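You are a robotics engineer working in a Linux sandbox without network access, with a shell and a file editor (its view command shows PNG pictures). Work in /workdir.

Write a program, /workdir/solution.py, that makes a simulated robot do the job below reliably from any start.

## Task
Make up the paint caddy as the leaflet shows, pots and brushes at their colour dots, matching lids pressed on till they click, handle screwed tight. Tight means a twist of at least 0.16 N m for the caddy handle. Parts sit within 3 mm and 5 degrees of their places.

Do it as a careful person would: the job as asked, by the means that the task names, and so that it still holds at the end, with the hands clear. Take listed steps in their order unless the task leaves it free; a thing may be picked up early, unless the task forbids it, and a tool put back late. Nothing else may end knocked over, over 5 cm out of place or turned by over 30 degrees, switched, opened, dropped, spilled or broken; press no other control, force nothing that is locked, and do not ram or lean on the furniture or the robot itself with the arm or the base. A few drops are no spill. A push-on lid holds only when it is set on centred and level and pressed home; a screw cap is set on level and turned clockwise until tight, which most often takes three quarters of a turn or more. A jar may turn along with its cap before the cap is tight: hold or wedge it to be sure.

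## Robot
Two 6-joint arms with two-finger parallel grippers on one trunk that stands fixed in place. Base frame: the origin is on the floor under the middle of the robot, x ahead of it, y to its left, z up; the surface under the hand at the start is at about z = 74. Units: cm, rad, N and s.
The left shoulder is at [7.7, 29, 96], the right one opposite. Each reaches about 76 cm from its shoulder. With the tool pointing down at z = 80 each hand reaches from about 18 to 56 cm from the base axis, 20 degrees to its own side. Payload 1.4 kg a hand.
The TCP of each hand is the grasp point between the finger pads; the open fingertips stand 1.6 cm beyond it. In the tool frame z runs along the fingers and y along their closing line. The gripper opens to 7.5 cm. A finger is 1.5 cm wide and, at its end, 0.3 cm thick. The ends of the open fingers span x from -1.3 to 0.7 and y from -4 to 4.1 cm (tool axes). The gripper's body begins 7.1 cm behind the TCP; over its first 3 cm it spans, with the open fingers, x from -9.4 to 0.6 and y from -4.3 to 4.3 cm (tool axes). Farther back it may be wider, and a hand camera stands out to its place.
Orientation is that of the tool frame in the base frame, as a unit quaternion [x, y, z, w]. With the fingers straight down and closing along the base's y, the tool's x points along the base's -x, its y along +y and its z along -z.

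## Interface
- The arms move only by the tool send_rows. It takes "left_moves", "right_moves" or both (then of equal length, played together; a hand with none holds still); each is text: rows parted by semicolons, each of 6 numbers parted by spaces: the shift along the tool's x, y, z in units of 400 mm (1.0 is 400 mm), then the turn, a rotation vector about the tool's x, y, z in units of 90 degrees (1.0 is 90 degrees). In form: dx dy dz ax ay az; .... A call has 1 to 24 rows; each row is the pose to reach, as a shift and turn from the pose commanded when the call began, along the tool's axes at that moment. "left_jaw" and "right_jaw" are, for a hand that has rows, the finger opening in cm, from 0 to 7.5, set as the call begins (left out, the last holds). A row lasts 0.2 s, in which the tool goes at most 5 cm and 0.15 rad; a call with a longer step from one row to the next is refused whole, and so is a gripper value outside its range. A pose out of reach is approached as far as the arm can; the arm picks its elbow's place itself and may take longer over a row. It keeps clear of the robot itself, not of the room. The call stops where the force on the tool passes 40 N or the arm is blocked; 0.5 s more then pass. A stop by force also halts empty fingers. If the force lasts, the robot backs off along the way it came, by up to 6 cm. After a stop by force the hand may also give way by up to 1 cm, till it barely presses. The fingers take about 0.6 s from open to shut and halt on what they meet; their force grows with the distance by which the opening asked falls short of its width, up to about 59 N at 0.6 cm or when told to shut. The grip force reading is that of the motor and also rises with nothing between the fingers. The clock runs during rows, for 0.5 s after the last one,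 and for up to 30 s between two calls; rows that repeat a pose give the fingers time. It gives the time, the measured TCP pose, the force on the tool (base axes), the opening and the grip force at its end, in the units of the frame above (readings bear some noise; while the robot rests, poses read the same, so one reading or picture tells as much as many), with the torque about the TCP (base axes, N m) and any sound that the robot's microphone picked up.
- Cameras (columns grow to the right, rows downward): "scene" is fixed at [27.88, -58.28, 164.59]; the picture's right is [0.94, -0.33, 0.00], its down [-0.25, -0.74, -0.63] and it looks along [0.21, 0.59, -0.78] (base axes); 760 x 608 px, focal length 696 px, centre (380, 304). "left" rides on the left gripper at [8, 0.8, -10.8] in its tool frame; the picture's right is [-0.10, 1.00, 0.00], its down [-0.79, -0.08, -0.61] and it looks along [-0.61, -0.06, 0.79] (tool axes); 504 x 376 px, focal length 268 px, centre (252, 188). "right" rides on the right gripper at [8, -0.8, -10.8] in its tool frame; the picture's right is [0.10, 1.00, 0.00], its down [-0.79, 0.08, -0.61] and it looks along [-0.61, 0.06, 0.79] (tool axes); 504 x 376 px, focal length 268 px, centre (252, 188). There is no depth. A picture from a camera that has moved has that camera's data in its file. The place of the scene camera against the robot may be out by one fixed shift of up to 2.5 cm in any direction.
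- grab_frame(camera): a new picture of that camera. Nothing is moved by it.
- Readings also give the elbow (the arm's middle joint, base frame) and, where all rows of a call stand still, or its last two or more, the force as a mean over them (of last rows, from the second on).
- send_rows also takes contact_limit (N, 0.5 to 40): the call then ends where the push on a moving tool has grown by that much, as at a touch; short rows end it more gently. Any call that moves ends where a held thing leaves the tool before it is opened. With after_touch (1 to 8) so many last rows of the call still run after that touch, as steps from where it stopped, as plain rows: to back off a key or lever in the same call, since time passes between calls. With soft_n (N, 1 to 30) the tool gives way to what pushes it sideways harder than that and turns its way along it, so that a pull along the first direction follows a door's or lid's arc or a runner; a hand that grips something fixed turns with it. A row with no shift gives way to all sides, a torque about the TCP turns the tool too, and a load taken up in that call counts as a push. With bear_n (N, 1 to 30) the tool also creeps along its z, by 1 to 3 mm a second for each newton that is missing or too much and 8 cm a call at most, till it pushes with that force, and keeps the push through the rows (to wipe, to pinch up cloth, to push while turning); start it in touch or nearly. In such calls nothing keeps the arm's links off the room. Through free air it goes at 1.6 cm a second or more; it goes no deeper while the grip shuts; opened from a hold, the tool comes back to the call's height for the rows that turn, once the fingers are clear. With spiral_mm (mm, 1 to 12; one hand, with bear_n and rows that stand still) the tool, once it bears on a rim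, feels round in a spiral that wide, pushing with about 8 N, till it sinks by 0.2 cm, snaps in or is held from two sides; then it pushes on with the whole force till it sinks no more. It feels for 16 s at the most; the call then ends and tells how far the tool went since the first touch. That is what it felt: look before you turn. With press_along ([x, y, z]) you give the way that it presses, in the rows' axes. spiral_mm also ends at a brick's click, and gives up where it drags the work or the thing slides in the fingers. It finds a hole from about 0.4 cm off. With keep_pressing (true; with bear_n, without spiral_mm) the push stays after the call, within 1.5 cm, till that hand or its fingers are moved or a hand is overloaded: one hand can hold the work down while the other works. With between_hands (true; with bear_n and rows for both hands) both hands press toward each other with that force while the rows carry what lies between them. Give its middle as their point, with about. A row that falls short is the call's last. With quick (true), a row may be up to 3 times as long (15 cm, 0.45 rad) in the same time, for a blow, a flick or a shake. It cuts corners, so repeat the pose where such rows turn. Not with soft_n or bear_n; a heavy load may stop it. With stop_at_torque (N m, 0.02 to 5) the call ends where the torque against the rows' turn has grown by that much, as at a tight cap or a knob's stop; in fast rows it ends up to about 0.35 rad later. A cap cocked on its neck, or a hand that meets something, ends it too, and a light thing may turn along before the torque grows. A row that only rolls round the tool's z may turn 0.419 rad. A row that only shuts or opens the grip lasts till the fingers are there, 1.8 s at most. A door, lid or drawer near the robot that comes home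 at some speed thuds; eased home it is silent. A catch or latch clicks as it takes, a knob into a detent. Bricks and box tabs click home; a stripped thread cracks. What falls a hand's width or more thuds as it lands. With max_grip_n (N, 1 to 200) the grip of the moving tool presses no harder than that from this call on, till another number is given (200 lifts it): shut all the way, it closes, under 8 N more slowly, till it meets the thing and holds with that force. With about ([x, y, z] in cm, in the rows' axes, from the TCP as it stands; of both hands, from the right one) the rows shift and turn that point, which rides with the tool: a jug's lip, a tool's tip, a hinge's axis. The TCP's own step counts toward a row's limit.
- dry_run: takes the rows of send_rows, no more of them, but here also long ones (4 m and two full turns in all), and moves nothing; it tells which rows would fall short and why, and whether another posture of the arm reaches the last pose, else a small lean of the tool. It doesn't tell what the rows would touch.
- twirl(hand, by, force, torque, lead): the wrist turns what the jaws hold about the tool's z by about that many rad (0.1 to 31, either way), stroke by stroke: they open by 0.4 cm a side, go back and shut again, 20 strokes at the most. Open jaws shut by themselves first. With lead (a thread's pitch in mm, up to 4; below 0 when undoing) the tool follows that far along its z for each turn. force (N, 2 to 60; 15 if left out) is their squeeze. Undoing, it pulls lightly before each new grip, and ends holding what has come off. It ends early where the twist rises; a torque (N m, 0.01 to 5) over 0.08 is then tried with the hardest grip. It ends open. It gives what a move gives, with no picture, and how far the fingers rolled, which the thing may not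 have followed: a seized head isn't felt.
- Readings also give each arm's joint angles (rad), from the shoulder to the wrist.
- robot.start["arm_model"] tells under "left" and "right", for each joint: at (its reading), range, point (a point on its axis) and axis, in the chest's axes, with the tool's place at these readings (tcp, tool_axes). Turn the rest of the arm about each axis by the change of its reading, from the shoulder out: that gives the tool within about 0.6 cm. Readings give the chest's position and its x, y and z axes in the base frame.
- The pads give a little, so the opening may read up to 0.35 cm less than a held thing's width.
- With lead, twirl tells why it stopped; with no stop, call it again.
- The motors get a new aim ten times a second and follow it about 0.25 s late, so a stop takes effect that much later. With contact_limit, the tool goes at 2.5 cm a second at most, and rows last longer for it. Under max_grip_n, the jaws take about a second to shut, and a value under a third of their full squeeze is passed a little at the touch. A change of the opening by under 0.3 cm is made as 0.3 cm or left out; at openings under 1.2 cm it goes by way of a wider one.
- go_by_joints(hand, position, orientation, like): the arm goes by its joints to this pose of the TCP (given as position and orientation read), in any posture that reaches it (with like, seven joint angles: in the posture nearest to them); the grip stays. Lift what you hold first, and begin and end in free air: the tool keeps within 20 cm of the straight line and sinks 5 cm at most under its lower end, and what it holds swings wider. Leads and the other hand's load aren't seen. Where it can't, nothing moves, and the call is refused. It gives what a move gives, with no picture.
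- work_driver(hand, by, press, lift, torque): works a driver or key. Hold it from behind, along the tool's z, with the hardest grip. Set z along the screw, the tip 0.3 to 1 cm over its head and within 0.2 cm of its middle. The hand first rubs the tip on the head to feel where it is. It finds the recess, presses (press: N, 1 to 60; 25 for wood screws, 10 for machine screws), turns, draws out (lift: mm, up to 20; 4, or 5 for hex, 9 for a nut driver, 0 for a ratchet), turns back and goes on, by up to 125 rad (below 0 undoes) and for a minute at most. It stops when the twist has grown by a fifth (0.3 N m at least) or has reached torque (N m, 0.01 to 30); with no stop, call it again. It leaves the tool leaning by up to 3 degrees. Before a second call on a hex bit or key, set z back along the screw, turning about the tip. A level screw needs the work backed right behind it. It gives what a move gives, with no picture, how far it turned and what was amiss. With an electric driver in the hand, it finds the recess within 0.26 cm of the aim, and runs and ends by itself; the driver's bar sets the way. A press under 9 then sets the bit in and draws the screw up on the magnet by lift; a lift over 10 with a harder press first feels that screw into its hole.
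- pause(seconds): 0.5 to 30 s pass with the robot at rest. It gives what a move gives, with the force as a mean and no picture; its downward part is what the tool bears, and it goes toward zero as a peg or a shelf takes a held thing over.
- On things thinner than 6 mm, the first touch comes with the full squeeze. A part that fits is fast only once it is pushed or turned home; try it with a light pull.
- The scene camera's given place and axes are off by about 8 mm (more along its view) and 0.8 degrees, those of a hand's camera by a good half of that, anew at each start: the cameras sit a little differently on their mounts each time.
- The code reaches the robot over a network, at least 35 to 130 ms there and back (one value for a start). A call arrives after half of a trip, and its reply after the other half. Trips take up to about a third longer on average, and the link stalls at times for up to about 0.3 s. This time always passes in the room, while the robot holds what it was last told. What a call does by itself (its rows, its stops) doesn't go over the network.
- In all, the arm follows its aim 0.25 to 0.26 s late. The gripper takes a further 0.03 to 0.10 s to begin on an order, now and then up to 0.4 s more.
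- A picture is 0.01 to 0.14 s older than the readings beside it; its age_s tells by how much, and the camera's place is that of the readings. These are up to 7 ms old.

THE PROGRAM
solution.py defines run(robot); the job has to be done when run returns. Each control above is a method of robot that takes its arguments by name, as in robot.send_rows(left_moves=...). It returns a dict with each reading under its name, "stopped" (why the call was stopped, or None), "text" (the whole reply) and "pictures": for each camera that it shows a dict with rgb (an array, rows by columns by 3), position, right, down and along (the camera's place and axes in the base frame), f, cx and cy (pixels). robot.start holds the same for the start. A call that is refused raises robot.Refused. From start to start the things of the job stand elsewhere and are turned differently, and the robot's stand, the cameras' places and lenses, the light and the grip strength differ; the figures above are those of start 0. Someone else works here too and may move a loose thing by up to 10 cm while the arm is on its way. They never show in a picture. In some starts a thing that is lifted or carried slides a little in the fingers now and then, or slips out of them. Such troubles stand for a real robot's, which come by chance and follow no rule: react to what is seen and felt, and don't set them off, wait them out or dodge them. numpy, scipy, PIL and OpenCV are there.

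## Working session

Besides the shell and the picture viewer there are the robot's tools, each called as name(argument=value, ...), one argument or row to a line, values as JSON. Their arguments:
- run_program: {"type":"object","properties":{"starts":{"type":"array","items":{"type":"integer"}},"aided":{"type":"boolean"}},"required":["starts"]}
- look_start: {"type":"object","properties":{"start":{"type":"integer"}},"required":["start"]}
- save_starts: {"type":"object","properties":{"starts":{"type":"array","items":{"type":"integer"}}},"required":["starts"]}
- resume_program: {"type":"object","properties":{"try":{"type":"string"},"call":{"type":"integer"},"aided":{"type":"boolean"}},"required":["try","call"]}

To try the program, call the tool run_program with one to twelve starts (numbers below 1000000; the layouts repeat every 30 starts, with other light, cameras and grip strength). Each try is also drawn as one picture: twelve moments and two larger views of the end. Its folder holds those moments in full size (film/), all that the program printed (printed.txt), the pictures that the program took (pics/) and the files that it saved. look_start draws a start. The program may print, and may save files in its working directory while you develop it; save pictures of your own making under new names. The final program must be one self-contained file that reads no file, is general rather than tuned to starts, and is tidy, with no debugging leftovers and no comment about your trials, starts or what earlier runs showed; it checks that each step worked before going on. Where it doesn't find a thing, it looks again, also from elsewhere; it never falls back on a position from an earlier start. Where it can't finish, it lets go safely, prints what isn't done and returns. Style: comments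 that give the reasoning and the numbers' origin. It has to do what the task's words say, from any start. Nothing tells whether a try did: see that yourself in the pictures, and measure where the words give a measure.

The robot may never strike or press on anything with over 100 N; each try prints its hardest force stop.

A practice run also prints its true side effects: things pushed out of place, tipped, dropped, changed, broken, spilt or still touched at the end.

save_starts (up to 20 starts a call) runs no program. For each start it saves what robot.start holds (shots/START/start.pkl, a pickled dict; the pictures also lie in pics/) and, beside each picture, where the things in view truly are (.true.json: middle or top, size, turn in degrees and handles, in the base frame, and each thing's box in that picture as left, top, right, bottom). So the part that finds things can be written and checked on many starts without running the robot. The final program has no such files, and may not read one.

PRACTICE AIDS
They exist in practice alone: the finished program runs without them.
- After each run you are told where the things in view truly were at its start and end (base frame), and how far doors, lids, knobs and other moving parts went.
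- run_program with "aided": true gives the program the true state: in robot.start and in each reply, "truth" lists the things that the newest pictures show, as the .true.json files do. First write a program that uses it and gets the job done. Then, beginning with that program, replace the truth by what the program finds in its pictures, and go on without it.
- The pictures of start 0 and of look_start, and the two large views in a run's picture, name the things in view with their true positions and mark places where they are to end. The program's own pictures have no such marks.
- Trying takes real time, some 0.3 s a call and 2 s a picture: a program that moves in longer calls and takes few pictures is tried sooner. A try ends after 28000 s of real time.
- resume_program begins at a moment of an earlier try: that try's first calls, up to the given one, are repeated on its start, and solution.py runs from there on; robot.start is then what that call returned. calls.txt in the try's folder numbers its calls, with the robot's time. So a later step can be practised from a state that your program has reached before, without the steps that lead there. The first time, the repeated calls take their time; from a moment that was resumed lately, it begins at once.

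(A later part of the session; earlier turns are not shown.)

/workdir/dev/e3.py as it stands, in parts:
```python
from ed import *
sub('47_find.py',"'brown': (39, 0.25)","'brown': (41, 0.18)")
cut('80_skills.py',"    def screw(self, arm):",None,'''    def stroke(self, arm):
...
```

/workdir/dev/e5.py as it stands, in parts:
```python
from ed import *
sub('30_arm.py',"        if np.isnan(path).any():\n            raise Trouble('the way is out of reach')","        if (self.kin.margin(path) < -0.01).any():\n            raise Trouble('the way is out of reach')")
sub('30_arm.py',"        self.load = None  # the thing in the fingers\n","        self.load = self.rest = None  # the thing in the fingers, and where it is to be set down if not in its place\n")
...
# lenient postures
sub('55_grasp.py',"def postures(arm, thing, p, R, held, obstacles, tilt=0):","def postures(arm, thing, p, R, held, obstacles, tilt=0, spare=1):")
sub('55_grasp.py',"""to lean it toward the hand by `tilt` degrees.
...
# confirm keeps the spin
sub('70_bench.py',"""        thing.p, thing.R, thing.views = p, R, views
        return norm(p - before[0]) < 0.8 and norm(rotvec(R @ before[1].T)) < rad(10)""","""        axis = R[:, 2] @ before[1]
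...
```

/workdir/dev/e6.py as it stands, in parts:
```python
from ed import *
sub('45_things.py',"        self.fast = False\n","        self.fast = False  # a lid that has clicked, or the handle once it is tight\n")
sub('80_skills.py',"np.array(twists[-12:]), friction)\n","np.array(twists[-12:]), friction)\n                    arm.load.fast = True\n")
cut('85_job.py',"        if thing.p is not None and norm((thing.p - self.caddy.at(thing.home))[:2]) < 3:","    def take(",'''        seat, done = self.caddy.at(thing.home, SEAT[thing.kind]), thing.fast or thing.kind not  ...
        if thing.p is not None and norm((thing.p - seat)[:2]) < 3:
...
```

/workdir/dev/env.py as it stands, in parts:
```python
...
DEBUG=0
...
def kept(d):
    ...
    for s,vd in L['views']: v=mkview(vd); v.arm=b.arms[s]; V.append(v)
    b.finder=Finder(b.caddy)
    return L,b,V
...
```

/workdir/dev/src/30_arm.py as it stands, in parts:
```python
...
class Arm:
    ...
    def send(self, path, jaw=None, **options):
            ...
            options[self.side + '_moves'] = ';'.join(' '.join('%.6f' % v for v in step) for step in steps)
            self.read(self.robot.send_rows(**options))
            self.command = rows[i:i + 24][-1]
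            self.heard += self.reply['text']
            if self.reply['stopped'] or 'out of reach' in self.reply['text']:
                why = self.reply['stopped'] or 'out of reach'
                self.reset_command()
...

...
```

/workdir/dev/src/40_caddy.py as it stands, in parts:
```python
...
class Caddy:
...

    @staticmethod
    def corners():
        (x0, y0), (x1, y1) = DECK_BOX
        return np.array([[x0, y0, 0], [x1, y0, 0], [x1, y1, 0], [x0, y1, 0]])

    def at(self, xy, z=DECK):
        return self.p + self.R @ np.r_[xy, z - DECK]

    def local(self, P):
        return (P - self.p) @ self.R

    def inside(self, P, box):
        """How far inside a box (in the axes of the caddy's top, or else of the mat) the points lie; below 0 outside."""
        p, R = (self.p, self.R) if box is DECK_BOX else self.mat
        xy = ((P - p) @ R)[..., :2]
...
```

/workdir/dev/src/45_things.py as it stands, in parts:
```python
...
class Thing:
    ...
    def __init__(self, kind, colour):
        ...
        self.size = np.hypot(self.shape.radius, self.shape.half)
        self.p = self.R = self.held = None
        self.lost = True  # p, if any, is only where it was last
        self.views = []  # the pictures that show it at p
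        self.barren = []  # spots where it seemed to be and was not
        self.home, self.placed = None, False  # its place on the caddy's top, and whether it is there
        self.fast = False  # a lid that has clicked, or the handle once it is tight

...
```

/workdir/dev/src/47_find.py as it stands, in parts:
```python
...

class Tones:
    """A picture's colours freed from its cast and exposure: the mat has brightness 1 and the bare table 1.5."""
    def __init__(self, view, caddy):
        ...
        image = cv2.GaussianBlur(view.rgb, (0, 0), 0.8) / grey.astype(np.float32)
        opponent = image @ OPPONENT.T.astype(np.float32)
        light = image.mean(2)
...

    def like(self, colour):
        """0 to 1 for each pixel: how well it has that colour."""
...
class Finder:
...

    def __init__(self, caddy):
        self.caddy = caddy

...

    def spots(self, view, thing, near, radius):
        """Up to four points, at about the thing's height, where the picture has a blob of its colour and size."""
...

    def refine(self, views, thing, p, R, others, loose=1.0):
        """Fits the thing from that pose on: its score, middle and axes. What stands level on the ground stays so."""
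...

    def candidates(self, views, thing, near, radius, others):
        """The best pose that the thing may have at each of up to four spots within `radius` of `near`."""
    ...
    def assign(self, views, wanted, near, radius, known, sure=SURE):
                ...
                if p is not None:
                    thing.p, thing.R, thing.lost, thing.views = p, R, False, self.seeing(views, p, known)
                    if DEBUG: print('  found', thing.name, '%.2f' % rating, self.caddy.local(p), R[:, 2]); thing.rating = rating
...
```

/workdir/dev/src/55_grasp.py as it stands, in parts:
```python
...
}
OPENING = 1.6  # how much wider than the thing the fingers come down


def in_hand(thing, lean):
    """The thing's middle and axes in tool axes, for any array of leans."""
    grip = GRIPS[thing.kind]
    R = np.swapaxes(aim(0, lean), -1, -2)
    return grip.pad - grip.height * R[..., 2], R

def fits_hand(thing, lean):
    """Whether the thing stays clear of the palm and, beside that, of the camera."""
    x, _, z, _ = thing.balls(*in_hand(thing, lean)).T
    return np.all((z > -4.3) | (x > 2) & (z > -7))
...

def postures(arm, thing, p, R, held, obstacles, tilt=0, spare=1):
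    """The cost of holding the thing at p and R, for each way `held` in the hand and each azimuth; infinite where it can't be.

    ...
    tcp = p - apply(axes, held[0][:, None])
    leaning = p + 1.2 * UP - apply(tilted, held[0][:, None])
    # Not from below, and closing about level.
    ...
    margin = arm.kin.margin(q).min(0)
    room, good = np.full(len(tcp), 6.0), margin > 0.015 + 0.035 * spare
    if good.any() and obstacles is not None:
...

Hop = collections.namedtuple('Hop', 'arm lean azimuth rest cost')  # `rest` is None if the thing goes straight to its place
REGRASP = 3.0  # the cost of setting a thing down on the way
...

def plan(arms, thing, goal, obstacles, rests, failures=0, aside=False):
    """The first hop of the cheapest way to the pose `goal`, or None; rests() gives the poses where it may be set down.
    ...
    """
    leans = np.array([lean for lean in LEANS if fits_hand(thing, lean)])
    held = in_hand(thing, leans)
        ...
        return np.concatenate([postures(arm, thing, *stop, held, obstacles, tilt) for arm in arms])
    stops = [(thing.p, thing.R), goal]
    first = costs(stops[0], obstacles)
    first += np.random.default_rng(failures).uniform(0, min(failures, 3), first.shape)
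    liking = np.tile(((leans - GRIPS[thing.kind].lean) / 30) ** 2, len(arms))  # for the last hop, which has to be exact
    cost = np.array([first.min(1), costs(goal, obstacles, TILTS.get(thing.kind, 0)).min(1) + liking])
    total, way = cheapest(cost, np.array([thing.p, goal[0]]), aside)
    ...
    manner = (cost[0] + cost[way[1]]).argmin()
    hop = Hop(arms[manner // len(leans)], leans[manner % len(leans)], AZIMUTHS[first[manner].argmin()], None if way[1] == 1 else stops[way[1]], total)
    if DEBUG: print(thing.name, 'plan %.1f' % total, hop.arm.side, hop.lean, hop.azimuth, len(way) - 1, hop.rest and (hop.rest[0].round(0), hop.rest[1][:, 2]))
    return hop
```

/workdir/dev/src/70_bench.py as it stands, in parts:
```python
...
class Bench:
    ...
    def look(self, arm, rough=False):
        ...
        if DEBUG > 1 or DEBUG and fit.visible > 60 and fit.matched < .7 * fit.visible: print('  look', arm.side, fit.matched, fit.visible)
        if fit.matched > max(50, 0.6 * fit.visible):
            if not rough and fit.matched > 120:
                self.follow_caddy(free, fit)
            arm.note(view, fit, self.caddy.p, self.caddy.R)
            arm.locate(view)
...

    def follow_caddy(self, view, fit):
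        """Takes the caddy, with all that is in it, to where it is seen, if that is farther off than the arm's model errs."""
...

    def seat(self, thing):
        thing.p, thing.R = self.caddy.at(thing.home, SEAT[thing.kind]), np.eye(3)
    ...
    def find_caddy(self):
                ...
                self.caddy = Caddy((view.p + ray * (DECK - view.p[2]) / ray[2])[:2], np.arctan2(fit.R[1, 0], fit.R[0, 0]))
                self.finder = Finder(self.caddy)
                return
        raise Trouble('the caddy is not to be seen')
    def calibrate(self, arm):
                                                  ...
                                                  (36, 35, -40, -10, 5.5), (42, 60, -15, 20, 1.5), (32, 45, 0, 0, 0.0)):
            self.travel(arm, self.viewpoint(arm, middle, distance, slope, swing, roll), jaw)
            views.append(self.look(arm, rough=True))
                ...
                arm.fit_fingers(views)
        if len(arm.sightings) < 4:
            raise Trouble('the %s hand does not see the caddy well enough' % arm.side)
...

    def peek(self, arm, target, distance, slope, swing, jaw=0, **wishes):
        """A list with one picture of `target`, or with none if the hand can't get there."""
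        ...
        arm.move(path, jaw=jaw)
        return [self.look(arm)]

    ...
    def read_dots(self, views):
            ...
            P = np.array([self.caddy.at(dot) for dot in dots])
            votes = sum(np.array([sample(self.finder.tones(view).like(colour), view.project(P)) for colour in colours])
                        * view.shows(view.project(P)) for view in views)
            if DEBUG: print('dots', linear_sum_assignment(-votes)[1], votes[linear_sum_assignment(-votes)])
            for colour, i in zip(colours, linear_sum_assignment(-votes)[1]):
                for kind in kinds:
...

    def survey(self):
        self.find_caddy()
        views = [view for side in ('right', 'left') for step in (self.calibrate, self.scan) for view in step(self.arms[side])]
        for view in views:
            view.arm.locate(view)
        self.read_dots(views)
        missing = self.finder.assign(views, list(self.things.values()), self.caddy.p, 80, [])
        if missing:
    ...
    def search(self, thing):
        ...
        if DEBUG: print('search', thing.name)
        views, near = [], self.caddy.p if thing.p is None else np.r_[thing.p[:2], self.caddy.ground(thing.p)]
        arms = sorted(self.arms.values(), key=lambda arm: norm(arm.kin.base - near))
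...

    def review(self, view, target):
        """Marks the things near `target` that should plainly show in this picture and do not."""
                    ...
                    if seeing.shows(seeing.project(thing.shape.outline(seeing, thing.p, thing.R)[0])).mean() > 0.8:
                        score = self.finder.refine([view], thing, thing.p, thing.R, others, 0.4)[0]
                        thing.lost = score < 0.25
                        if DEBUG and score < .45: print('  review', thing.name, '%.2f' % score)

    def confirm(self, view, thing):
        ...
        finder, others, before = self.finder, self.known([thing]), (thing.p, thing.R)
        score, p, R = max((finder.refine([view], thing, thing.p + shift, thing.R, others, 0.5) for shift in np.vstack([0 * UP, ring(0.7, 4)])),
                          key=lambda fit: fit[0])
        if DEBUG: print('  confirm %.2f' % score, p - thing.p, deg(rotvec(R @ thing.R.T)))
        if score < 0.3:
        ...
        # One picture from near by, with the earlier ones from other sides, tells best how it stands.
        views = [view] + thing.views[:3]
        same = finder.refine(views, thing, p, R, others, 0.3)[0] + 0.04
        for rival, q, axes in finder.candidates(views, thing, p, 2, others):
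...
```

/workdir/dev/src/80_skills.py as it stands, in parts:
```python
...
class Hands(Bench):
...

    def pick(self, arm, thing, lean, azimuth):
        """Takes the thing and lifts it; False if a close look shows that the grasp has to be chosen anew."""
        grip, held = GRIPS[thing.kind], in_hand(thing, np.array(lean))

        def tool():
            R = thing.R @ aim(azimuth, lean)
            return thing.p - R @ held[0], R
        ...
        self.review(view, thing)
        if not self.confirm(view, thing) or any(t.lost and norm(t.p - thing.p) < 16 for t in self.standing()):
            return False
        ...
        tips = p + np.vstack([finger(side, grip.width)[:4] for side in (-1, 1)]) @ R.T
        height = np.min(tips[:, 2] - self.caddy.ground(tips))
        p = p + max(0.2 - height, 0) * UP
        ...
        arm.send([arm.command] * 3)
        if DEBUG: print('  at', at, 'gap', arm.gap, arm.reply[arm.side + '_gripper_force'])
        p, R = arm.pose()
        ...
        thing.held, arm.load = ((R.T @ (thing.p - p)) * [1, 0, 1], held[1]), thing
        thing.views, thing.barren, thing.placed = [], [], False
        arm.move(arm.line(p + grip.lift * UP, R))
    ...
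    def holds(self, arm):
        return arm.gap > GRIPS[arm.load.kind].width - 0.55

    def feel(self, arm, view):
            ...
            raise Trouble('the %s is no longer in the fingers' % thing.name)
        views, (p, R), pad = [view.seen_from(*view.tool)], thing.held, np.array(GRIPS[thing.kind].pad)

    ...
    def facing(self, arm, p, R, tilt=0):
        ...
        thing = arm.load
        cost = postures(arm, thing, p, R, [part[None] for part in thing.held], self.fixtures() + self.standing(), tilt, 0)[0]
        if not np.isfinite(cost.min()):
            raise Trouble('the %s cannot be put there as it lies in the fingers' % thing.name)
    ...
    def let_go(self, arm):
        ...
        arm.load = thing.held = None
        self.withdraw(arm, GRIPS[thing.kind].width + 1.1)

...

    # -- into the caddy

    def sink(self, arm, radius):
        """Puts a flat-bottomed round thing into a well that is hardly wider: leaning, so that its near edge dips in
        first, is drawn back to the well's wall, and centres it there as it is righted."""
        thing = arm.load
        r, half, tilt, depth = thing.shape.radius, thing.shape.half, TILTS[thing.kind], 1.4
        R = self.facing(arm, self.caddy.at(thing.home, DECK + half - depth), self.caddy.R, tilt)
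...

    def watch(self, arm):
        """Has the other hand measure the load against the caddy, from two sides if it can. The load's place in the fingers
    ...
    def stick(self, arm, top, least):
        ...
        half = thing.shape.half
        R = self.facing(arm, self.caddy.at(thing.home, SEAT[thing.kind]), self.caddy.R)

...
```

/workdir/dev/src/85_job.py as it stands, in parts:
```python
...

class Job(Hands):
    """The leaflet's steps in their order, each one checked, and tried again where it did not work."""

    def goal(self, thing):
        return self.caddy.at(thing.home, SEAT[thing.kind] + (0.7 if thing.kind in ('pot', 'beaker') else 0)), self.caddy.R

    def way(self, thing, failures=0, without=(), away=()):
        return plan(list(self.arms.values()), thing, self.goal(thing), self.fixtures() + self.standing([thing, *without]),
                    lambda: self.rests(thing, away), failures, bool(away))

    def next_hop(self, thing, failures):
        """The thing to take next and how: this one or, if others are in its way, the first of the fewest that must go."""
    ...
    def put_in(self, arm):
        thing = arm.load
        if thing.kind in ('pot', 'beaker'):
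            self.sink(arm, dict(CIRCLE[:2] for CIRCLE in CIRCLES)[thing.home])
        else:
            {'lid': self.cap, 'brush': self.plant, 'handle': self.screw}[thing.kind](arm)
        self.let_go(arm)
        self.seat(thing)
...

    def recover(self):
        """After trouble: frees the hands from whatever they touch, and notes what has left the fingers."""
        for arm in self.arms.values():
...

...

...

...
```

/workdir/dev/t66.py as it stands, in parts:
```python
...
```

```bash
cd /workdir/dev; python - <<'E'
from ed import *
sub('55_grasp.py',"leaning = p + 1.2 * UP","leaning = p + 0.5 * UP")
cut('47_find.py',"class Tones:","        opponent = image @",'''def ground_colours(view, caddy):
    """Samples of the mat and of the table, scaled to the mat's brightness, and of whatever stands on them."""
    grid = np.stack(np.meshgrid(np.arange(-32, 18, 1.5), np.arange(-56, 46, 1.5), [MAT - DECK]), -1).reshape(-1, 3)
    P = caddy.p + grid @ caddy.R.T
    P = P[view.shows(view.project(P)) & (caddy.inside(P, DECK_BOX) < -1) & ((P - view.p) @ view.R[:, 2] > 2)]
    return sample(view.rgb, view.project(P)) / np.where(caddy.ground(P) == TABLE, 1.5, 1)[:, None]


class Tones:
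    """A picture's colours freed from its cast and exposure: the mat, whose colour is `grey`, has brightness 1 and the table 1.5."""

    def __init__(self, view, grey):
        image = cv2.GaussianBlur(view.rgb, (0, 0), 0.8) / grey.astype(np.float32)
''')
cut('47_find.py',"    def __init__(self, caddy):\n        self.caddy = caddy","    def spots(",'''    def __init__(self, caddy, views):
        self.caddy = caddy
        self.grey = {arm: np.median(np.vstack([ground_colours(view, caddy) for view in views if view.arm is arm]), 0)
                     for arm in {view.arm for view in views}}

    def tones(self, view):
        if not hasattr(view, 'tones'):
            # A camera keeps its colour cast, but the brightness changes by up to a fifth with the line of sight.
            ground = ground_colours(view, self.caddy) / self.grey[view.arm]
            light = ground.mean(1)[(np.ptp(ground, axis=1) < 0.1 * ground.mean(1)) & (ground.mean(1) > 0.4)]
            view.tones = Tones(view, self.grey[view.arm] * (np.clip(np.median(light), 0.8, 1.25) if len(light) > 8 else 1))
        return view.tones

''')
cut('47_find.py',"    def refine(","    def candidates(",'''    def refine(self, views, thing, p, R, others, loose=1.0, expected=False):
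        """Fits the thing from that pose on: its score, middle and axes. What stands level on the ground stays so."""
        seeing = self.seeing(views, p, others)
        tilt, sink = (0.5, 0.15) if R[2, 2] > 0.999 else (5, 0.25)
        fit = align(seeing, self.shape(thing, p, R).outline, p, R, spread((loose, loose, sink), (tilt, tilt, 12)), (7, 5, 3, 2))
        # The share of edges found within a pixel tells stances apart more sharply than the rating does.
        share = fit.matched / (fit.visible + 3)
        score = self.rating(seeing, thing, fit.p, fit.R) * (0.65 + 0.5 * share)
        if expected:  # gloss may hide its colour, but bare ground never offers more than about half of its edges
            score = max(score, 1.5 * (share - 0.45))
        return score + 0.04 * (R[2, 2] > 0.999) - 0.12 * self.unsteady(thing, fit.p, fit.R), fit.p, fit.R

    def follow(self, view, thing, others):
        """The best fit near where the thing is expected, which the arm's model may miss by a centimetre in the picture."""
        best = (-np.inf,)
        for shift in np.vstack([0 * UP, ring(0.6, 4) @ view.R.T, ring(1.2, 6) @ view.R.T]):
            best = max(best, self.refine([view], thing, thing.p + shift, thing.R, others, 0.5, True), key=lambda fit: fit[0])
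            if best[0] > 0.7:
                break
        return best

''')
sub('70_bench.py',"                self.finder = Finder(self.caddy)\n","")
sub('70_bench.py',"        self.read_dots(views)\n","        self.finder = Finder(self.caddy, views)\n        self.read_dots(views)\n")
cut('70_bench.py',"            votes = sum(","            for colour, i in zip(",'''            tones = np.array([np.where(view.shows(view.project(P))[:, None], self.finder.tones(view).at(view.project(P)), np.nan) for view in views])
            wanted = np.array([Tones.of(colour) for colour in colours])
            # Least squares: the wood that blurs into the small dots shifts them all alike, and so changes nothing.
            misses = np.sum((wanted[:, None] - np.nanmedian(tones, 0)) ** 2, -1)
            if DEBUG: print('dots', linear_sum_assignment(misses)[1], misses.round(2).tolist() if len(dots) == 3 else '')
''')
sub('70_bench.py',"zip(colours, linear_sum_assignment(-votes)[1])","zip(colours, linear_sum_assignment(misses)[1])")
sub('47_find.py',"    def like(self, colour):",'''    @staticmethod
    def point(light, hue, saturation):
        return np.stack([0.3 * light, saturation * np.cos(rad(hue)), saturation * np.sin(rad(hue))], -1)

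    @classmethod
    def of(cls, colour):
        """A paint as a point in a space where like colours lie close."""
        return cls.point(0.85, *HUES[colour]) if colour in HUES else cls.point({'white': 1.7, 'black': 0.25}[colour], 0, 0)

    def at(self, uv):
        """The picture's colours as such points."""
        return self.point(*(sample(channel.astype(np.float32), uv, cv2.INTER_NEAREST) for channel in self.channels))

    def like(self, colour):''')
sub('70_bench.py',"""                        score = self.finder.refine([view], thing, thing.p, thing.R, others, 0.4)[0]
                        thing.lost = score < 0.25
""","""                        score = self.finder.follow(view, thing, others)[0]
                        thing.lost = score < 0.3
""")
sub('70_bench.py',"""        score, p, R = max((finder.refine([view], thing, thing.p + shift, thing.R, others, 0.5) for shift in np.vstack([0 * UP, ring(0.7, 4)])),
                          key=lambda fit: fit[0])
""","""        score, p, R = finder.follow(view, thing, others)
""")
E
sed -i 's/b.finder=Finder(b.caddy)/b.finder=Finder(b.caddy,V[:24])/' env.py
cat > t68.py <<'E'
from env import *
import env
from multiprocessing import Pool
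def one(d):
    L,b=loadrun(d); V=[]
    for s,vd in L['views'][:24]: v=mkview(vd); v.arm=b.arms[s]; V.append(v)
    b.finder=F=Finder(b.caddy,V); out=[]; rng=np.random.default_rng(0)
    env.DEBUG=1; b.read_dots(V); env.DEBUG=0; print(d[-3:],[l[:60] for l in open(d+'/out.txt') if l.startswith('dots')]); del V
    for i,(s,vd) in enumerate(L['views']):
        if i<24 or vd['load']: continue
        v=mkview(vd); v.arm=b.arms[s]; T=truthat(L,b,vd['call'])
        for k,(p,R,lost,pl) in v.things.items():
            t=b.things[k]; t.p,t.R,t.lost,t.placed=p,R,lost,pl
        for k,t in b.things.items():
            if t.p is None or t.placed or k not in T or norm(T[k]['p']-t.p)>.7 or norm(t.p-v.p)>30: continue
            others=b.known([t]); p0=t.p
            for neg in (0,1):
                t.p=p0+neg*rot('z',rng.uniform(0,7))[:,0]*rng.uniform(4,9)
                if neg and min(o.distance(t.p) for o in others)<t.shape.radius: continue
                S=F.seeing([v],t.p,others)
                if not S: continue
                frac=S[0].shows(S[0].project(t.shape.outline(S[0],t.p,t.R)[0])).mean()
                if frac<.5: continue
                sc,p,R=F.follow(v,t,others); out.append((d[-3:],i,k,neg,frac,sc,norm(p-p0)))
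            t.p=p0
    return out
if __name__=='__main__':
    cv2.setNumThreads(1)
    with Pool(2) as p: R=sum(p.map(one,sorted(glob.glob('/workdir/runs/019*'))),[])
    for neg in (0,1):
        print(neg,sum(r[3]==neg for r in R),np.histogram([r[5] for r in R if r[3]==neg],[-1,.1,.2,.25,.3,.35,.4,.5,.6,2])[0])
    for r in R:
        if (r[5]<.35 and not r[3]) or (r[3] and r[5]>.3 and r[6]>1.2): print(r[:4],'%.2f %.2f %.1f'%r[4:])
E
time python t68.py
```

```text
dots [0 1 2 3 4 5] 
dots [0 1 2] [[0.01, 0.28, 0.34], [0.33, 0.02, 0.09], [0.55, 0.18, 0.07]]
122 ['dots [0 1 2 3 4 5] [15.92 17.83 16.   13.46 12.42 16.47]\n', 'dots [0 1 2] [15.48  3.9   3.98]\n']
dots [0 1 2 3 4 5] 
dots [0 1 2] [[0.02, 0.26, 0.29], [0.32, 0.03, 0.09], [0.53, 0.18, 0.09]]
123 ['dots [0 1 2 3 4 5] [16.81 17.69 15.   12.85 11.95 14.29]\n', 'dots [0 1 2] [15.53  3.11  2.58]\n']
dots [0 1 2 3 4 5] 
dots [0 1 2] [[0.01, 0.28, 0.35], [0.32, 0.02, 0.09], [0.53, 0.18, 0.06]]
126 ['dots [0 1 2 3 4 5] [16.79 15.87 17.   13.85 12.14 14.83]\n', 'dots [0 1 2] [13.44  2.35  2.67]\n']
dots [0 1 2 3 4 5] 
dots [0 1 2] [[0.01, 0.26, 0.34], [0.33, 0.03, 0.09], [0.55, 0.18, 0.07]]
127 ['dots [0 1 2 3 4 5] [14.75 15.95 15.   12.62 12.05 15.52]\n', 'dots [0 1 2] [15.67  4.42  4.44]\n']
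0 584 [  0   0   0   1   0   2  13  33 535]
1 456 [317  57   9  11  11   5   8  15  23]
('120', 24, ('pot', 'red'), 1) 1.00 0.52 2.5
('120', 56, ('lid', 'blue'), 1) 0.69 0.52 6.2
('120', 56, ('brush', 'teal'), 1) 0.59 0.76 3.6
('120', 57, ('brush', 'teal'), 1) 0.73 0.81 3.5
('120', 62, ('brush', 'teal'), 1) 1.00 0.34 7.8
('120', 64, ('brush', 'purple'), 1) 0.95 0.30 8.5
('120', 72, ('brush', 'orange'), 1) 0.67 0.63 4.3
('120', 76, ('brush', 'orange'), 1) 0.53 0.69 4.1
('121', 52, ('brush', 'purple'), 1) 0.82 0.34 9.1
('121', 80, ('brush', 'orange'), 1) 0.69 0.52 5.5
('121', 83, ('brush', 'purple'), 1) 0.90 0.74 2.2
('122', 24, ('pot', 'red'), 1) 1.00 0.47 2.4
('123', 24, ('pot', 'red'), 1) 1.00 0.65 2.1
('123', 39, ('pot', 'yellow'), 1) 1.00 0.34 7.7
('123', 45, ('pot', 'yellow'), 1) 1.00 0.31 3.7
('123', 45, ('pot', 'white'), 1) 1.00 0.39 7.6
('123', 77, ('pot', 'blue'), 1) 0.58 0.41 4.3
('123', 78, ('pot', 'blue'), 1) 1.00 0.35 4.5
('123', 108, ('lid', 'blue'), 1) 1.00 0.71 1.4
('123', 108, ('brush', 'teal'), 1) 1.00 0.33 7.1
('123', 109, ('brush', 'orange'), 1) 0.71 0.73 5.0
('123', 129, ('brush', 'orange'), 1) 0.60 0.62 4.0
('123', 136, ('brush', 'teal'), 1) 1.00 0.59 7.7
('123', 137, ('brush', 'teal'), 1) 0.70 0.57 2.8
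('124', 24, ('pot', 'red'), 1) 1.00 0.41 2.4
('124', 24, ('pot', 'white'), 1) 1.00 0.51 3.9
('124', 55, ('brush', 'orange'), 1) 1.00 0.40 3.5
('124', 65, ('lid', 'blue'), 1) 1.00 0.55 4.3
('124', 68, ('brush', 'orange'), 1) 1.00 0.56 3.1
('124', 71, ('brush', 'orange'), 1) 1.00 0.39 3.9
('124', 85, ('brush', 'purple'), 1) 1.00 0.72 4.4
('124', 95, ('brush', 'orange'), 1) 0.64 0.63 4.2
('124', 95, ('beaker', 'grey'), 1) 0.53 0.38 9.3
('124', 100, ('brush', 'purple'), 1) 1.00 0.79 4.2
('124', 103, ('brush', 'teal'), 1) 0.93 0.68 4.1
('124', 110, ('brush', 'purple'), 1) 0.96 0.71 2.4
('124', 123, ('brush', 'teal'), 1) 0.58 0.61 7.2
('125', 66, ('lid', 'black'), 1) 1.00 0.48 3.4
('125', 66, ('brush', 'teal'), 1) 0.96 0.50 7.7
('125', 74, ('brush', 'teal'), 1) 0.60 0.52 3.5
('126', 24, ('pot', 'red'), 1) 1.00 0.52 2.4
('126', 27, ('lid', 'yellow'), 0) 1.00 0.26 0.8
('126', 59, ('brush', 'orange'), 1) 1.00 0.65 2.7
('126', 59, ('brush', 'purple'), 1) 1.00 0.32 3.7
('126', 72, ('brush', 'orange'), 1) 1.00 0.71 8.8
('126', 81, ('lid', 'blue'), 1) 1.00 0.51 3.7
('126', 86, ('brush', 'purple'), 1) 0.60 0.68 7.7
('126', 108, ('brush', 'teal'), 1) 0.74 0.35 7.4
('126', 114, ('brush', 'purple'), 1) 1.00 0.61 5.8
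('127', 24, ('pot', 'red'), 1) 1.00 0.43 2.6
('127', 85, ('brush', 'purple'), 1) 0.78 0.68 2.0
('128', 24, ('pot', 'red'), 1) 1.00 0.44 2.7
('128', 66, ('brush', 'orange'), 1) 0.74 0.53 8.1
('128', 98, ('brush', 'orange'), 1) 0.70 0.34 7.8
('129', 24, ('pot', 'white'), 1) 0.55 0.48 2.1
('129', 60, ('lid', 'black'), 1) 0.94 0.34 2.3
('129', 60, ('brush', 'purple'), 1) 0.98 0.71 6.7
('129', 73, ('brush', 'orange'), 1) 0.82 0.36 7.7
('129', 73, ('brush', 'purple'), 1) 0.56 0.33 8.5
('129', 76, ('brush', 'orange'), 1) 1.00 0.72 8.4
('129', 84, ('brush', 'orange'), 1) 0.65 0.59 5.1
('129', 96, ('brush', 'teal'), 1) 0.81 0.53 4.5
real	1m2.811s
user	1m42.065s
sys	0m1.925s
```

```bash
cd /workdir/dev; python - <<'E'
from ed import *
sub('70_bench.py',"        views = [view] + thing.views[:3]\n","        views = [view] + (thing.views[:3] if norm(p - thing.p) < 1.3 else [])\n")
cut('70_bench.py',"        views, near = [], self.caddy.p if","    def review(",'''        near = self.caddy.p if thing.p is None else np.r_[thing.p[:2], min(thing.p[2], self.caddy.ground(thing.p) + 4)]
        views, arms = [], sorted(self.arms.values(), key=lambda arm: norm(arm.kin.base - near))
        for arm in arms:
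            self.park(self.other(arm))
            for distance, slope, swing in ((32, 30, -25), (32, 45, 25), (40, 15, 0)):
                views += self.peek(arm, near, distance, slope, swing, 7.5)
                if len(views) > 1 and not self.finder.assign(views, [thing], near, 22, self.known(), 0.55):
                    return self.find_rack()
            views += self.scan(arm)
            if not self.finder.assign(views, [thing], self.caddy.p, 80, self.known(), 0.5 if arm is arms[0] else SURE):
                return self.find_rack()
        thing.missed += 1
        raise Trouble('the %s is not to be seen' % thing.name)

    def strays(self):
        """The things that may stand in the way unseen; one that a search has already missed is let be."""
        return [thing for thing in self.standing() if thing.lost and not thing.missed]

''')
sub('45_things.py',"        self.barren = []  # spots where it seemed to be and was not\n","        self.barren = []  # spots where it seemed to be and was not\n        self.missed = 0  # how many searches in a row have not found it\n")
sub('47_find.py',"thing.p, thing.R, thing.lost, thing.views = p, R, False, self.seeing(views, p, known)","thing.p, thing.R, thing.views = p, R, self.seeing(views, p, known)\n                    thing.lost, thing.missed = False, 0")
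sub('80_skills.py',"any(t.lost and norm(t.p - thing.p) < 16 for t in self.standing())","any(norm(t.p - thing.p) < 16 for t in self.strays())")
sub('85_job.py',"lost = [t for t in [thing] + self.standing([thing]) if t.lost]","lost = [thing] * thing.lost + self.strays()")
sub('85_job.py',"if thing.placed or failures > 9:","if thing.placed or failures > 9 or thing.missed > 1:")
cut('70_bench.py',"        if fit.matched > max(50, 0.6 * fit.visible):","            arm.note(view",'''        if fit.matched > max(50, 0.6 * fit.visible) and (rough or not self.shifted(free, fit)):
''')
cut('70_bench.py',"    def follow_caddy(","    def seat(",'''    def shifted(self, view, fit):
        """Whether the caddy seems farther off than the arm's model errs. Where the picture shows enough of it to be sure,
        it is taken there with all that is in it, and the step under way is broken off."""
        caddy = self.caddy
        level = align([view], caddy.outline, np.r_[fit.p[:2], DECK], rot('z', np.arctan2(fit.R[1, 0], fit.R[0, 0])),
                      spread((2, 2, 0.1), (0.2, 0.2, 5)), (7, 4, 3, 2, 2), 7)
        shift = norm((level.p + Caddy.corners() @ level.R.T - caddy.p - Caddy.corners() @ caddy.R.T)[:, :2], axis=1).max()
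        if DEBUG and shift > .5: print('  caddy shift %.2f' % shift, level.p - caddy.p, level.matched, fit.matched, fit.visible)
        if shift > 0.8 and level.matched > max(130, 0.9 * fit.matched, 0.78 * fit.visible):
            caddy.p, caddy.R = np.r_[level.p[:2], DECK], rot('z', np.arctan2(level.R[1, 0], level.R[0, 0]))
            for thing in self.things.values():
                if thing.placed:
                    self.seat(thing)
            if self.surveyed:
                raise Trouble('the caddy has been shifted by %.0f cm' % shift)
        return shift > 0.8

''')
# pick: ground as the picture has it, and no closing unless the hand has arrived
cut('80_skills.py',"        height = np.min(tips[:, 2] - self.caddy.ground(tips))","        if DEBUG: print('  at'",'''        # The thing rests on the ground, so its height in the picture tells how far the arm's model is off here.
        foot = np.vstack(thing.hulls())
        rise = np.clip(np.min(foot[:, 2] - self.caddy.ground(foot)), -0.6, 0.6) if thing.kind == 'lid' else 0
        height = np.min(tips[:, 2] - self.caddy.ground(tips)) - rise
        p = p + max(0.2 - height, 0) * UP
        for goal in (p + 1.5 * way_out(R), p):
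            arm.move(arm.line(goal, R), jaw=grip.width + OPENING)
            if norm(arm.pose()[0] - goal) > 1.3:
                thing.lost = True
                self.withdraw(arm, grip.width + OPENING)
                raise Trouble('the hand met something on its way to the %s' % thing.name)
        arm.trim(np.zeros(3), p, 0.12, 2)
        if height < 0.35:  # a flat thing: the ground sets the height better than the arm can
            arm.press(np.tile(arm.path(p - 0.3 * UP, R), (3, 1)), np.array(grip.pad), -1.0 * UP)
        at = arm.pose()[0] - p
        arm.grip(0, max_grip_n=grip.force)
        arm.send([arm.command] * 3)
''')
cut('80_skills.py',"    def sink(self","    def watch(",'''    def hook(self, arm, level, start, stages):
        """Brings a round thing to a seat that is hardly wider than it. It leans toward the hand, so that its near edge
        dips in first; drawn against the seat's wall, that edge centres it as it is righted.

        Each stage gives steps of (shift ahead, height of that edge over `level`, share of the lean) and the push (N)
        downward and ahead. Returns the caddy as seen, and the height at which the thing's foot has come to rest.
        """
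        thing = arm.load
        radius, half, tilt = thing.shape.radius, thing.shape.half, TILTS[thing.kind]
        R = self.facing(arm, *self.goal(thing), tilt)
        ahead, edge = R[:, 0], np.array([-radius, 0, -half])

        def tool(caddy, shift, height, lean):
            axes = R @ rot('y', -rad(lean * tilt))
            return arm.tool_for(caddy.at(thing.home, level + height) + (shift - radius) * ahead - axes @ edge, axes)
        self.travel(arm, arm.path(*tool(self.caddy, start[0], 3, 1)))
        view = self.look(arm)
        self.feel(arm, view)
        caddy, point = view.caddy, thing.held[0] + thing.held[1] @ edge
        arm.move(arm.line(*tool(caddy, *start, 1)))
        arm.trim(point, caddy.at(thing.home) + (start[0] - radius) * ahead, 0.1)

        def where():
            p, axes = arm.load_pose()
            at = (p + axes @ edge - caddy.at(thing.home, level)) @ R + [radius, 0, 0]
            return at.round(2), deg(rotvec(R.T @ axes)).round(1)
        if DEBUG: print('  over', *where())
        for steps, down, forth in stages:
            arm.press(np.array([arm.path(*tool(caddy, *step)) for step in steps]), point, forth * ahead - down * UP)
            if DEBUG and thing.kind == 'lid': print('   ', *where())
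        if DEBUG: print('  in', *where())
        return arm.load_pose()[0][2] - half - caddy.at(thing.home, level)[2]

    def sink(self, arm):
        """Lowers a pot or the beaker 1.4 cm into its well; from there it slides to the bottom."""
        stages = ((((0.33, 0.2, 1), (0.33, -0.1, 1), (0.33, -0.3, 1)), 1.5, 0),
                  (((0.23, -0.35, 1), (0.13, -0.4, 1), (0.03, -0.5, 1), (0.03, -0.6, 1)), 2.5, -1.5),
                  (((0.03, -0.7, 0.7), (0.03, -0.8, 0.4), (0, -1, 0), (0, -1.4, 0)), 2.5, -0.5))
        if self.hook(arm, DECK, (0.33, 0.5), stages) > -1:
            raise Trouble('the %s did not go into its well' % arm.load.name)

    def cap(self, arm):
        """Sets the lid over the neck of its pot, centred and level, and presses it, harder each time, till it is heard to snap."""
        lid = arm.load
        stages = ((((-0.3, 0.7, 1), (-0.3, 0.4, 1), (-0.3, 0.2, 1)), 1.5, 0),
                  (((-0.2, 0.1, 1), (-0.1, 0.05, 1), (0, 0, 1), (0.05, 0, 1)), 2, 1.5),
                  (((0.05, 0, 0.7), (0.05, 0, 0.4), (0, 0, 0), (0, 0, 0)), 2.5, 0.7))
        arm.heard = ''
        # Over the neck it rests 0.1 cm above its seat, on the rim 0.5 cm.
        if self.hook(arm, SEAT['lid'] - lid.shape.half, (-0.3, 1.1), stages) > 0.36:
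            raise Trouble('the %s does not go over the neck of its pot' % lid.name)
        p, R = arm.load_pose()
        seated = arm.path(*arm.tool_for(p - 0.3 * UP, upright(R[:, 2]).T @ R))
        for force in (13, 19):
            ramp = np.r_[np.linspace(3, force, 6)[1:], force, force, force, np.linspace(force, 3, 4)[1:]]
            arm.press(np.tile(seated, (len(ramp), 1)), lid.held[0], -ramp[:, None] * UP)
            if DEBUG: print('  pressed', force, arm.load_pose()[0] - p, arm.load_pose()[1][:, 2], 'snap' in arm.heard)
            lid.fast = 'snap' in arm.heard or 'click' in arm.heard
            if lid.fast:
                return
        raise Trouble('the %s did not click' % lid.name)

''')
sub('80_skills.py',"Returns the caddy as seen, and the height at which the thing's foot has come to rest.","Returns the height over `level` at which the thing's foot has come to rest.")
cut('85_job.py',"    def goal(self","    def way(","")
sub('80_skills.py',"    # -- into the caddy\n\n","""    # -- into the caddy

    def goal(self, thing):
        \"\"\"Its pose when the hand lets go of it.\"\"\"
        return self.caddy.at(thing.home, SEAT[thing.kind] + (0.7 if thing.kind in ('pot', 'beaker') else 0)), self.caddy.R

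""")
cut('85_job.py',"        if thing.kind in ('pot', 'beaker'):\n            self.sink","        self.let_go(arm)","""        {'pot': self.sink, 'beaker': self.sink, 'lid': self.cap, 'brush': self.plant, 'handle': self.screw}[thing.kind](arm)
""")
sub('80_skills.py',"R = self.facing(arm, self.caddy.at(thing.home, SEAT[thing.kind]), self.caddy.R)","R = self.facing(arm, *self.goal(thing))")
sub('80_skills.py',"if not np.isfinite(cost.min()):","if not np.isfinite(cost.min()):")
sub('55_grasp.py',"margin > 0.015 + 0.035 * spare","margin > 0.02 + 0.03 * spare")
E
sed -i 's/for x in (62,68,73)/for x in (64,72)/' t66.py; time python t66.py
```

```text
127 cad [54. 19.] h 64 38  8.1  8.2  9.3  9.0  7.1  8.8  8.8  9.0  9.1 10.4  9.8  8.6
127 cad [54. 19.] h 72 38  --   --   --   --   9.2  9.3  8.6  9.8  --   --   --   -- 
127 cad [54. 19.] h 64 47  8.3  8.2  8.9 10.6  7.5  9.2  8.7  8.6  9.1  7.7 10.9  9.0
127 cad [54. 19.] h 72 47  --   --   --   --   --  10.8  8.8  8.8 10.8  --   --   -- 
124 cad [52.  3.] h 64 30  8.2  8.5  9.4  7.5  5.1  8.6  8.5  8.7  5.4  9.6  9.1  8.4
124 cad [52.  3.] h 72 30  --   --   --   --   8.0  9.0  8.7  9.3  8.7  --   --   -- 
124 cad [52.  3.] h 64 44  8.8  8.3  9.0  9.5  6.4  9.2  9.2  9.1 10.5  --   --   9.8
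124 cad [52.  3.] h 72 44  --   --  13.7  --  10.3  9.7  9.4  9.3  --   --   --   -- 
real	1m46.326s
user	3m22.083s
sys	0m0.621s
```

```bash
cd /workdir/dev; python - <<'E'
from ed import *
sub('55_grasp.py',"OPENING = 1.6","""# Holds nearer the foot, only for bringing a long thing within reach of its proper grip.
SPARE_GRIPS = {'handle': [GRIPS['handle']._replace(height=0.0, width=1.4), GRIPS['handle']._replace(height=-4.2, width=1.8)],
               'brush': [GRIPS['brush']._replace(height=-5.0)]}
OPENING = 1.6""")
sub('55_grasp.py','''def in_hand(thing, lean):
    """The thing's middle and axes in tool axes, for any array of leans."""
    grip = GRIPS[thing.kind]
''','''def in_hand(grip, lean):
    """A thing's middle and axes in tool axes, for any array of leans."""
''')
sub('55_grasp.py',"def fits_hand(thing, lean):","def fits_hand(thing, grip, lean):")
sub('55_grasp.py',"thing.balls(*in_hand(thing, lean)).T","thing.balls(*in_hand(grip, lean)).T")
sub('55_grasp.py',"def postures(arm, thing, p, R, held,","def postures(arm, grip, p, R, held,")
sub('55_grasp.py',"""    grip = GRIPS[thing.kind]
    spun,""","""    spun,""")
sub('55_grasp.py',"holding the thing at p and R, for each way","holding a thing at p and R, for each way")
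sub('55_grasp.py',"'arm lean azimuth rest cost'","'arm grip lean azimuth rest cost'")
sub('55_grasp.py',"def plan(arms, thing, goal,","def plan(arms, thing, grips, goal,")
cut('55_grasp.py',"    leans = np.array([lean for lean in LEANS","    stops = [(thing.p",'''    groups = [(arm, grip, [lean for lean in LEANS if fits_hand(thing, grip, lean)]) for grip in grips for arm in arms]
    manners = [(arm, grip, lean) for arm, grip, leans in groups for lean in leans]

    def costs(stop, obstacles, tilt=0):
        return np.concatenate([postures(arm, grip, *stop, in_hand(grip, np.array(leans)), obstacles, tilt) for arm, grip, leans in groups])
''')
sub('55_grasp.py',"""    liking = np.tile(((leans - GRIPS[thing.kind].lean) / 30) ** 2, len(arms))  # for the last hop, which has to be exact
""","""    # The last hop has to be exact, so it takes the proper grip, near its best lean.
    liking = [((lean - grip.lean) / 30) ** 2 if grip is GRIPS[thing.kind] else np.inf for _, grip, lean in manners]
""")
sub('55_grasp.py',"Hop(arms[manner // len(leans)], leans[manner % len(leans)], AZ","Hop(*manners[manner], AZ")
sub('55_grasp.py',"hop.arm.side, hop.lean,","hop.arm.side, hop.grip.height, hop.lean,")
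cut('85_job.py',"        return plan(list(","    def next_hop",'''        def planned(*grips):
            return plan(list(self.arms.values()), thing, grips, self.goal(thing), self.fixtures() + self.standing([thing, *without]),
                        lambda: self.rests(thing, away), failures, bool(away))
        grip, spare = GRIPS[thing.kind], SPARE_GRIPS.get(thing.kind)
        return planned(grip) or spare and planned(grip, *spare)

''')
sub('85_job.py',"self.pick(hop.arm, taken, hop.lean, hop.azimuth)","self.pick(taken, hop)")
sub('80_skills.py',"def pick(self, arm, thing, lean, azimuth):","def pick(self, thing, hop):")
sub('80_skills.py',"grip, held = GRIPS[thing.kind], in_hand(thing, np.array(lean))","arm, grip, held = hop.arm, hop.grip, in_hand(hop.grip, np.array(hop.lean))")
sub('80_skills.py',"aim(azimuth, lean)","aim(hop.azimuth, hop.lean)")
sub('80_skills.py',"thing.views, thing.barren, thing.placed = [], [], False","thing.grip, thing.views, thing.barren, thing.placed = grip, [], [], False")
sub('80_skills.py',"arm.gap > GRIPS[arm.load.kind].width","arm.gap > arm.load.grip.width")
sub('80_skills.py',"np.array(GRIPS[thing.kind].pad)","np.array(thing.grip.pad)")
sub('80_skills.py',"postures(arm, thing, p, R, [part","postures(arm, thing.grip, p, R, [part")
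sub('80_skills.py',"self.withdraw(arm, GRIPS[thing.kind].width + 1.1)","self.withdraw(arm, thing.grip.width + 1.1)")
sub('45_things.py',"        self.p = self.R = self.held = None\n","        self.p = self.R = None\n        self.grip = self.held = None  # in a hand: how it was taken, and its middle and axes in tool axes\n")
E
grep -n "GRIPS\[" src/*; sed -i 's/for x in (64,72)/for x in (69,75)/; s/(38,47)/(40,)/; s/(30,44)/(44,)/' t66.py; time python t66.py
```

```text
src/55_grasp.py:20:SPARE_GRIPS = {'handle': [GRIPS['handle']._replace(height=0.0, width=1.4), GRIPS['handle']._replace(height=-4.2, width=1.8)],
src/55_grasp.py:21:               'brush': [GRIPS['brush']._replace(height=-5.0)]}
src/55_grasp.py:102:    liking = [((lean - grip.lean) / 30) ** 2 if grip is GRIPS[thing.kind] else np.inf for _, grip, lean in manners]
src/85_job.py:12:        grip, spare = GRIPS[thing.kind], SPARE_GRIPS.get(thing.kind)
127 cad [54. 19.] h 69 40 10.4 10.0 10.4 12.7  8.4  9.1  8.6  8.7 11.8 10.0 12.4 10.1
127 cad [54. 19.] h 75 40  9.7 10.5  --   --   --  10.9  9.2  9.9 10.4  --   --  12.2
124 cad [52.  3.] h 69 44 11.9 11.1 11.2 12.7  8.7  9.4  9.3  9.3 10.8 11.9 11.7  9.8
124 cad [52.  3.] h 75 44 11.5 12.1  --   --   --  11.1 10.4  9.8  --   --   --  12.4
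real	2m3.450s
user	3m34.018s
sys	0m0.314s
```

```bash
cd /workdir/dev; python - <<'E'
from ed import *
cut('85_job.py',"    def recover(self):","    def regain(",'''    def recover(self):
        """After trouble: frees the hands from whatever they touch, and notes what has slid in the fingers or left them."""
        for arm in self.arms.values():
            arm.read(self.robot.pause(seconds=1))
            if arm.load and not self.holds(arm):
                thing = arm.load
                thing.p, thing.R = arm.load_pose()
                arm.load, thing.held, thing.lost = None, None, True
            try:
                if clearance(arm, arm.q, hand_balls(arm, arm.gap), self.obstacles(arm)) < 1.5:
                    arm.relax()
                    arm.back_off(UP, 3)
                if arm.load:
                    self.feel(arm, self.look(arm))
            except Trouble as why:
                print(why)

''')
cut('85_job.py',"    def work(self",None,'''    def attempt(self, step, *arguments):
        """Whether the step has worked in three tries at most."""
        for _ in range(3):
            try:
                step(*arguments)
                return True
            except Trouble as why:
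                print(why)
                self.recover()
        return False

    def inspect(self):
        """A last look from both sides; what is not seen in its place has to be found and done again."""
        views = []
        for arm in self.arms.values():
            self.park(self.other(arm))
            for swing in (-25, 25):
                views += self.peek(arm, self.caddy.at(DECK_BOX.mean(0), DECK + 3), 36, 45, swing, 7.5)
        for thing in self.things.values():
            if thing.placed and not (thing.kind == 'pot' and self.things['lid', thing.colour].placed):  # a lid hides its pot
                miss = self.measure_seat(views, thing)
                if miss is not None and norm(miss) > 0.6:
                    thing.placed, thing.lost = False, True

    def work(self):
        if not self.attempt(self.survey):
            return
        # The far row first, and of the brushes the one in the middle of the caddy: so nothing has to be reached over.
        order = sorted(self.things.values(), key=lambda t: (STEPS.index(t.kind), -t.home[0], t.home[1] * (1 if t.kind == 'pot' else -1)))
        for _ in range(2):
            for thing in order:
                if not thing.placed and (thing.kind != 'lid' or self.things['pot', thing.colour].placed):
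                    self.deliver(thing)
                    if DEBUG: print('==', thing.name, thing.placed, 'clock %.0f' % max(a.reply['clock'] for a in self.arms.values()))
            self.attempt(self.empty_hands)
            self.attempt(self.inspect)
            if all(thing.placed for thing in order):
                return

    def empty_hands(self):
        for arm in self.arms.values():
            if arm.load:
                self.set_aside(arm)

    def lower(self, arm):
        """The last resort for a load that fits no rest: straight down till it bears on something, and open."""
        p, R = arm.pose()
        foot = np.vstack(arm.load.hulls())
        for drop in np.arange(1, np.min(foot[:, 2] - self.caddy.ground(foot)) + 1):
            arm.press(arm.line(p - drop * UP, R, 0.5), arm.load.held[0], -1.5 * UP)
            if arm.pose()[0][2] > p[2] - drop + 0.8:
                break
        self.let_go(arm)

    def finish(self):
        """Leaves the hands empty and clear, and tells what is not done."""
        for arm in self.arms.values():
            self.attempt(lambda: self.loads() and arm.load and self.lower(arm))
            self.attempt(self.park, arm)
        undone = [thing.name for thing in self.things.values() if not thing.placed]
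        print('Not in place: ' + ', '.join(undone) if undone else 'The caddy is made up.')


def run(robot):
    job = Job(robot)
    job.work()
    job.finish()
''')
sub('85_job.py',"class Job(Hands):","STEPS = ('pot', 'lid', 'beaker', 'brush', 'handle')  # the leaflet's order\n\n\nclass Job(Hands):")
sub('30_arm.py',"""            self.read(self.robot.send_rows(**options))
""","""            try:
                self.read(self.robot.send_rows(**options))
            except self.robot.Refused as why:
                raise Trouble('the %s arm refused a move: %s' % (self.side, why)) from why
""")
cut('70_bench.py',"            self.travel(arm, self.viewpoint(arm, middle, distance, slope, swing, roll), jaw)","        if len(arm.sightings) < 4",'''            views += self.peek(arm, middle, distance, slope, swing, jaw, rough=True, roll=roll)
            if len(views) in (1, 4):
                arm.fit_fingers(views)
        arm.fit_fingers(views)
''')
sub('70_bench.py',"def peek(self, arm, target, distance, slope, swing, jaw=0, **wishes):","def peek(self, arm, target, distance, slope, swing, jaw=0, rough=False, **wishes):")
sub('70_bench.py',"        return [self.look(arm)]","        return [self.look(arm, rough)]")
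sub('70_bench.py',"    def survey(self):\n        self.find_caddy()\n","    def survey(self):\n        if not self.caddy:\n            self.find_caddy()\n")
E
cat > expH.py <<'E'
DEBUG=1
def main(b):
    b.work(); b.finish()
E
./build.sh aid.py expH.py; rm -rf /workdir/runs/00[2-8]* /workdir/runs/01[1-5]*
```

```text
2164 ../solution.py
```

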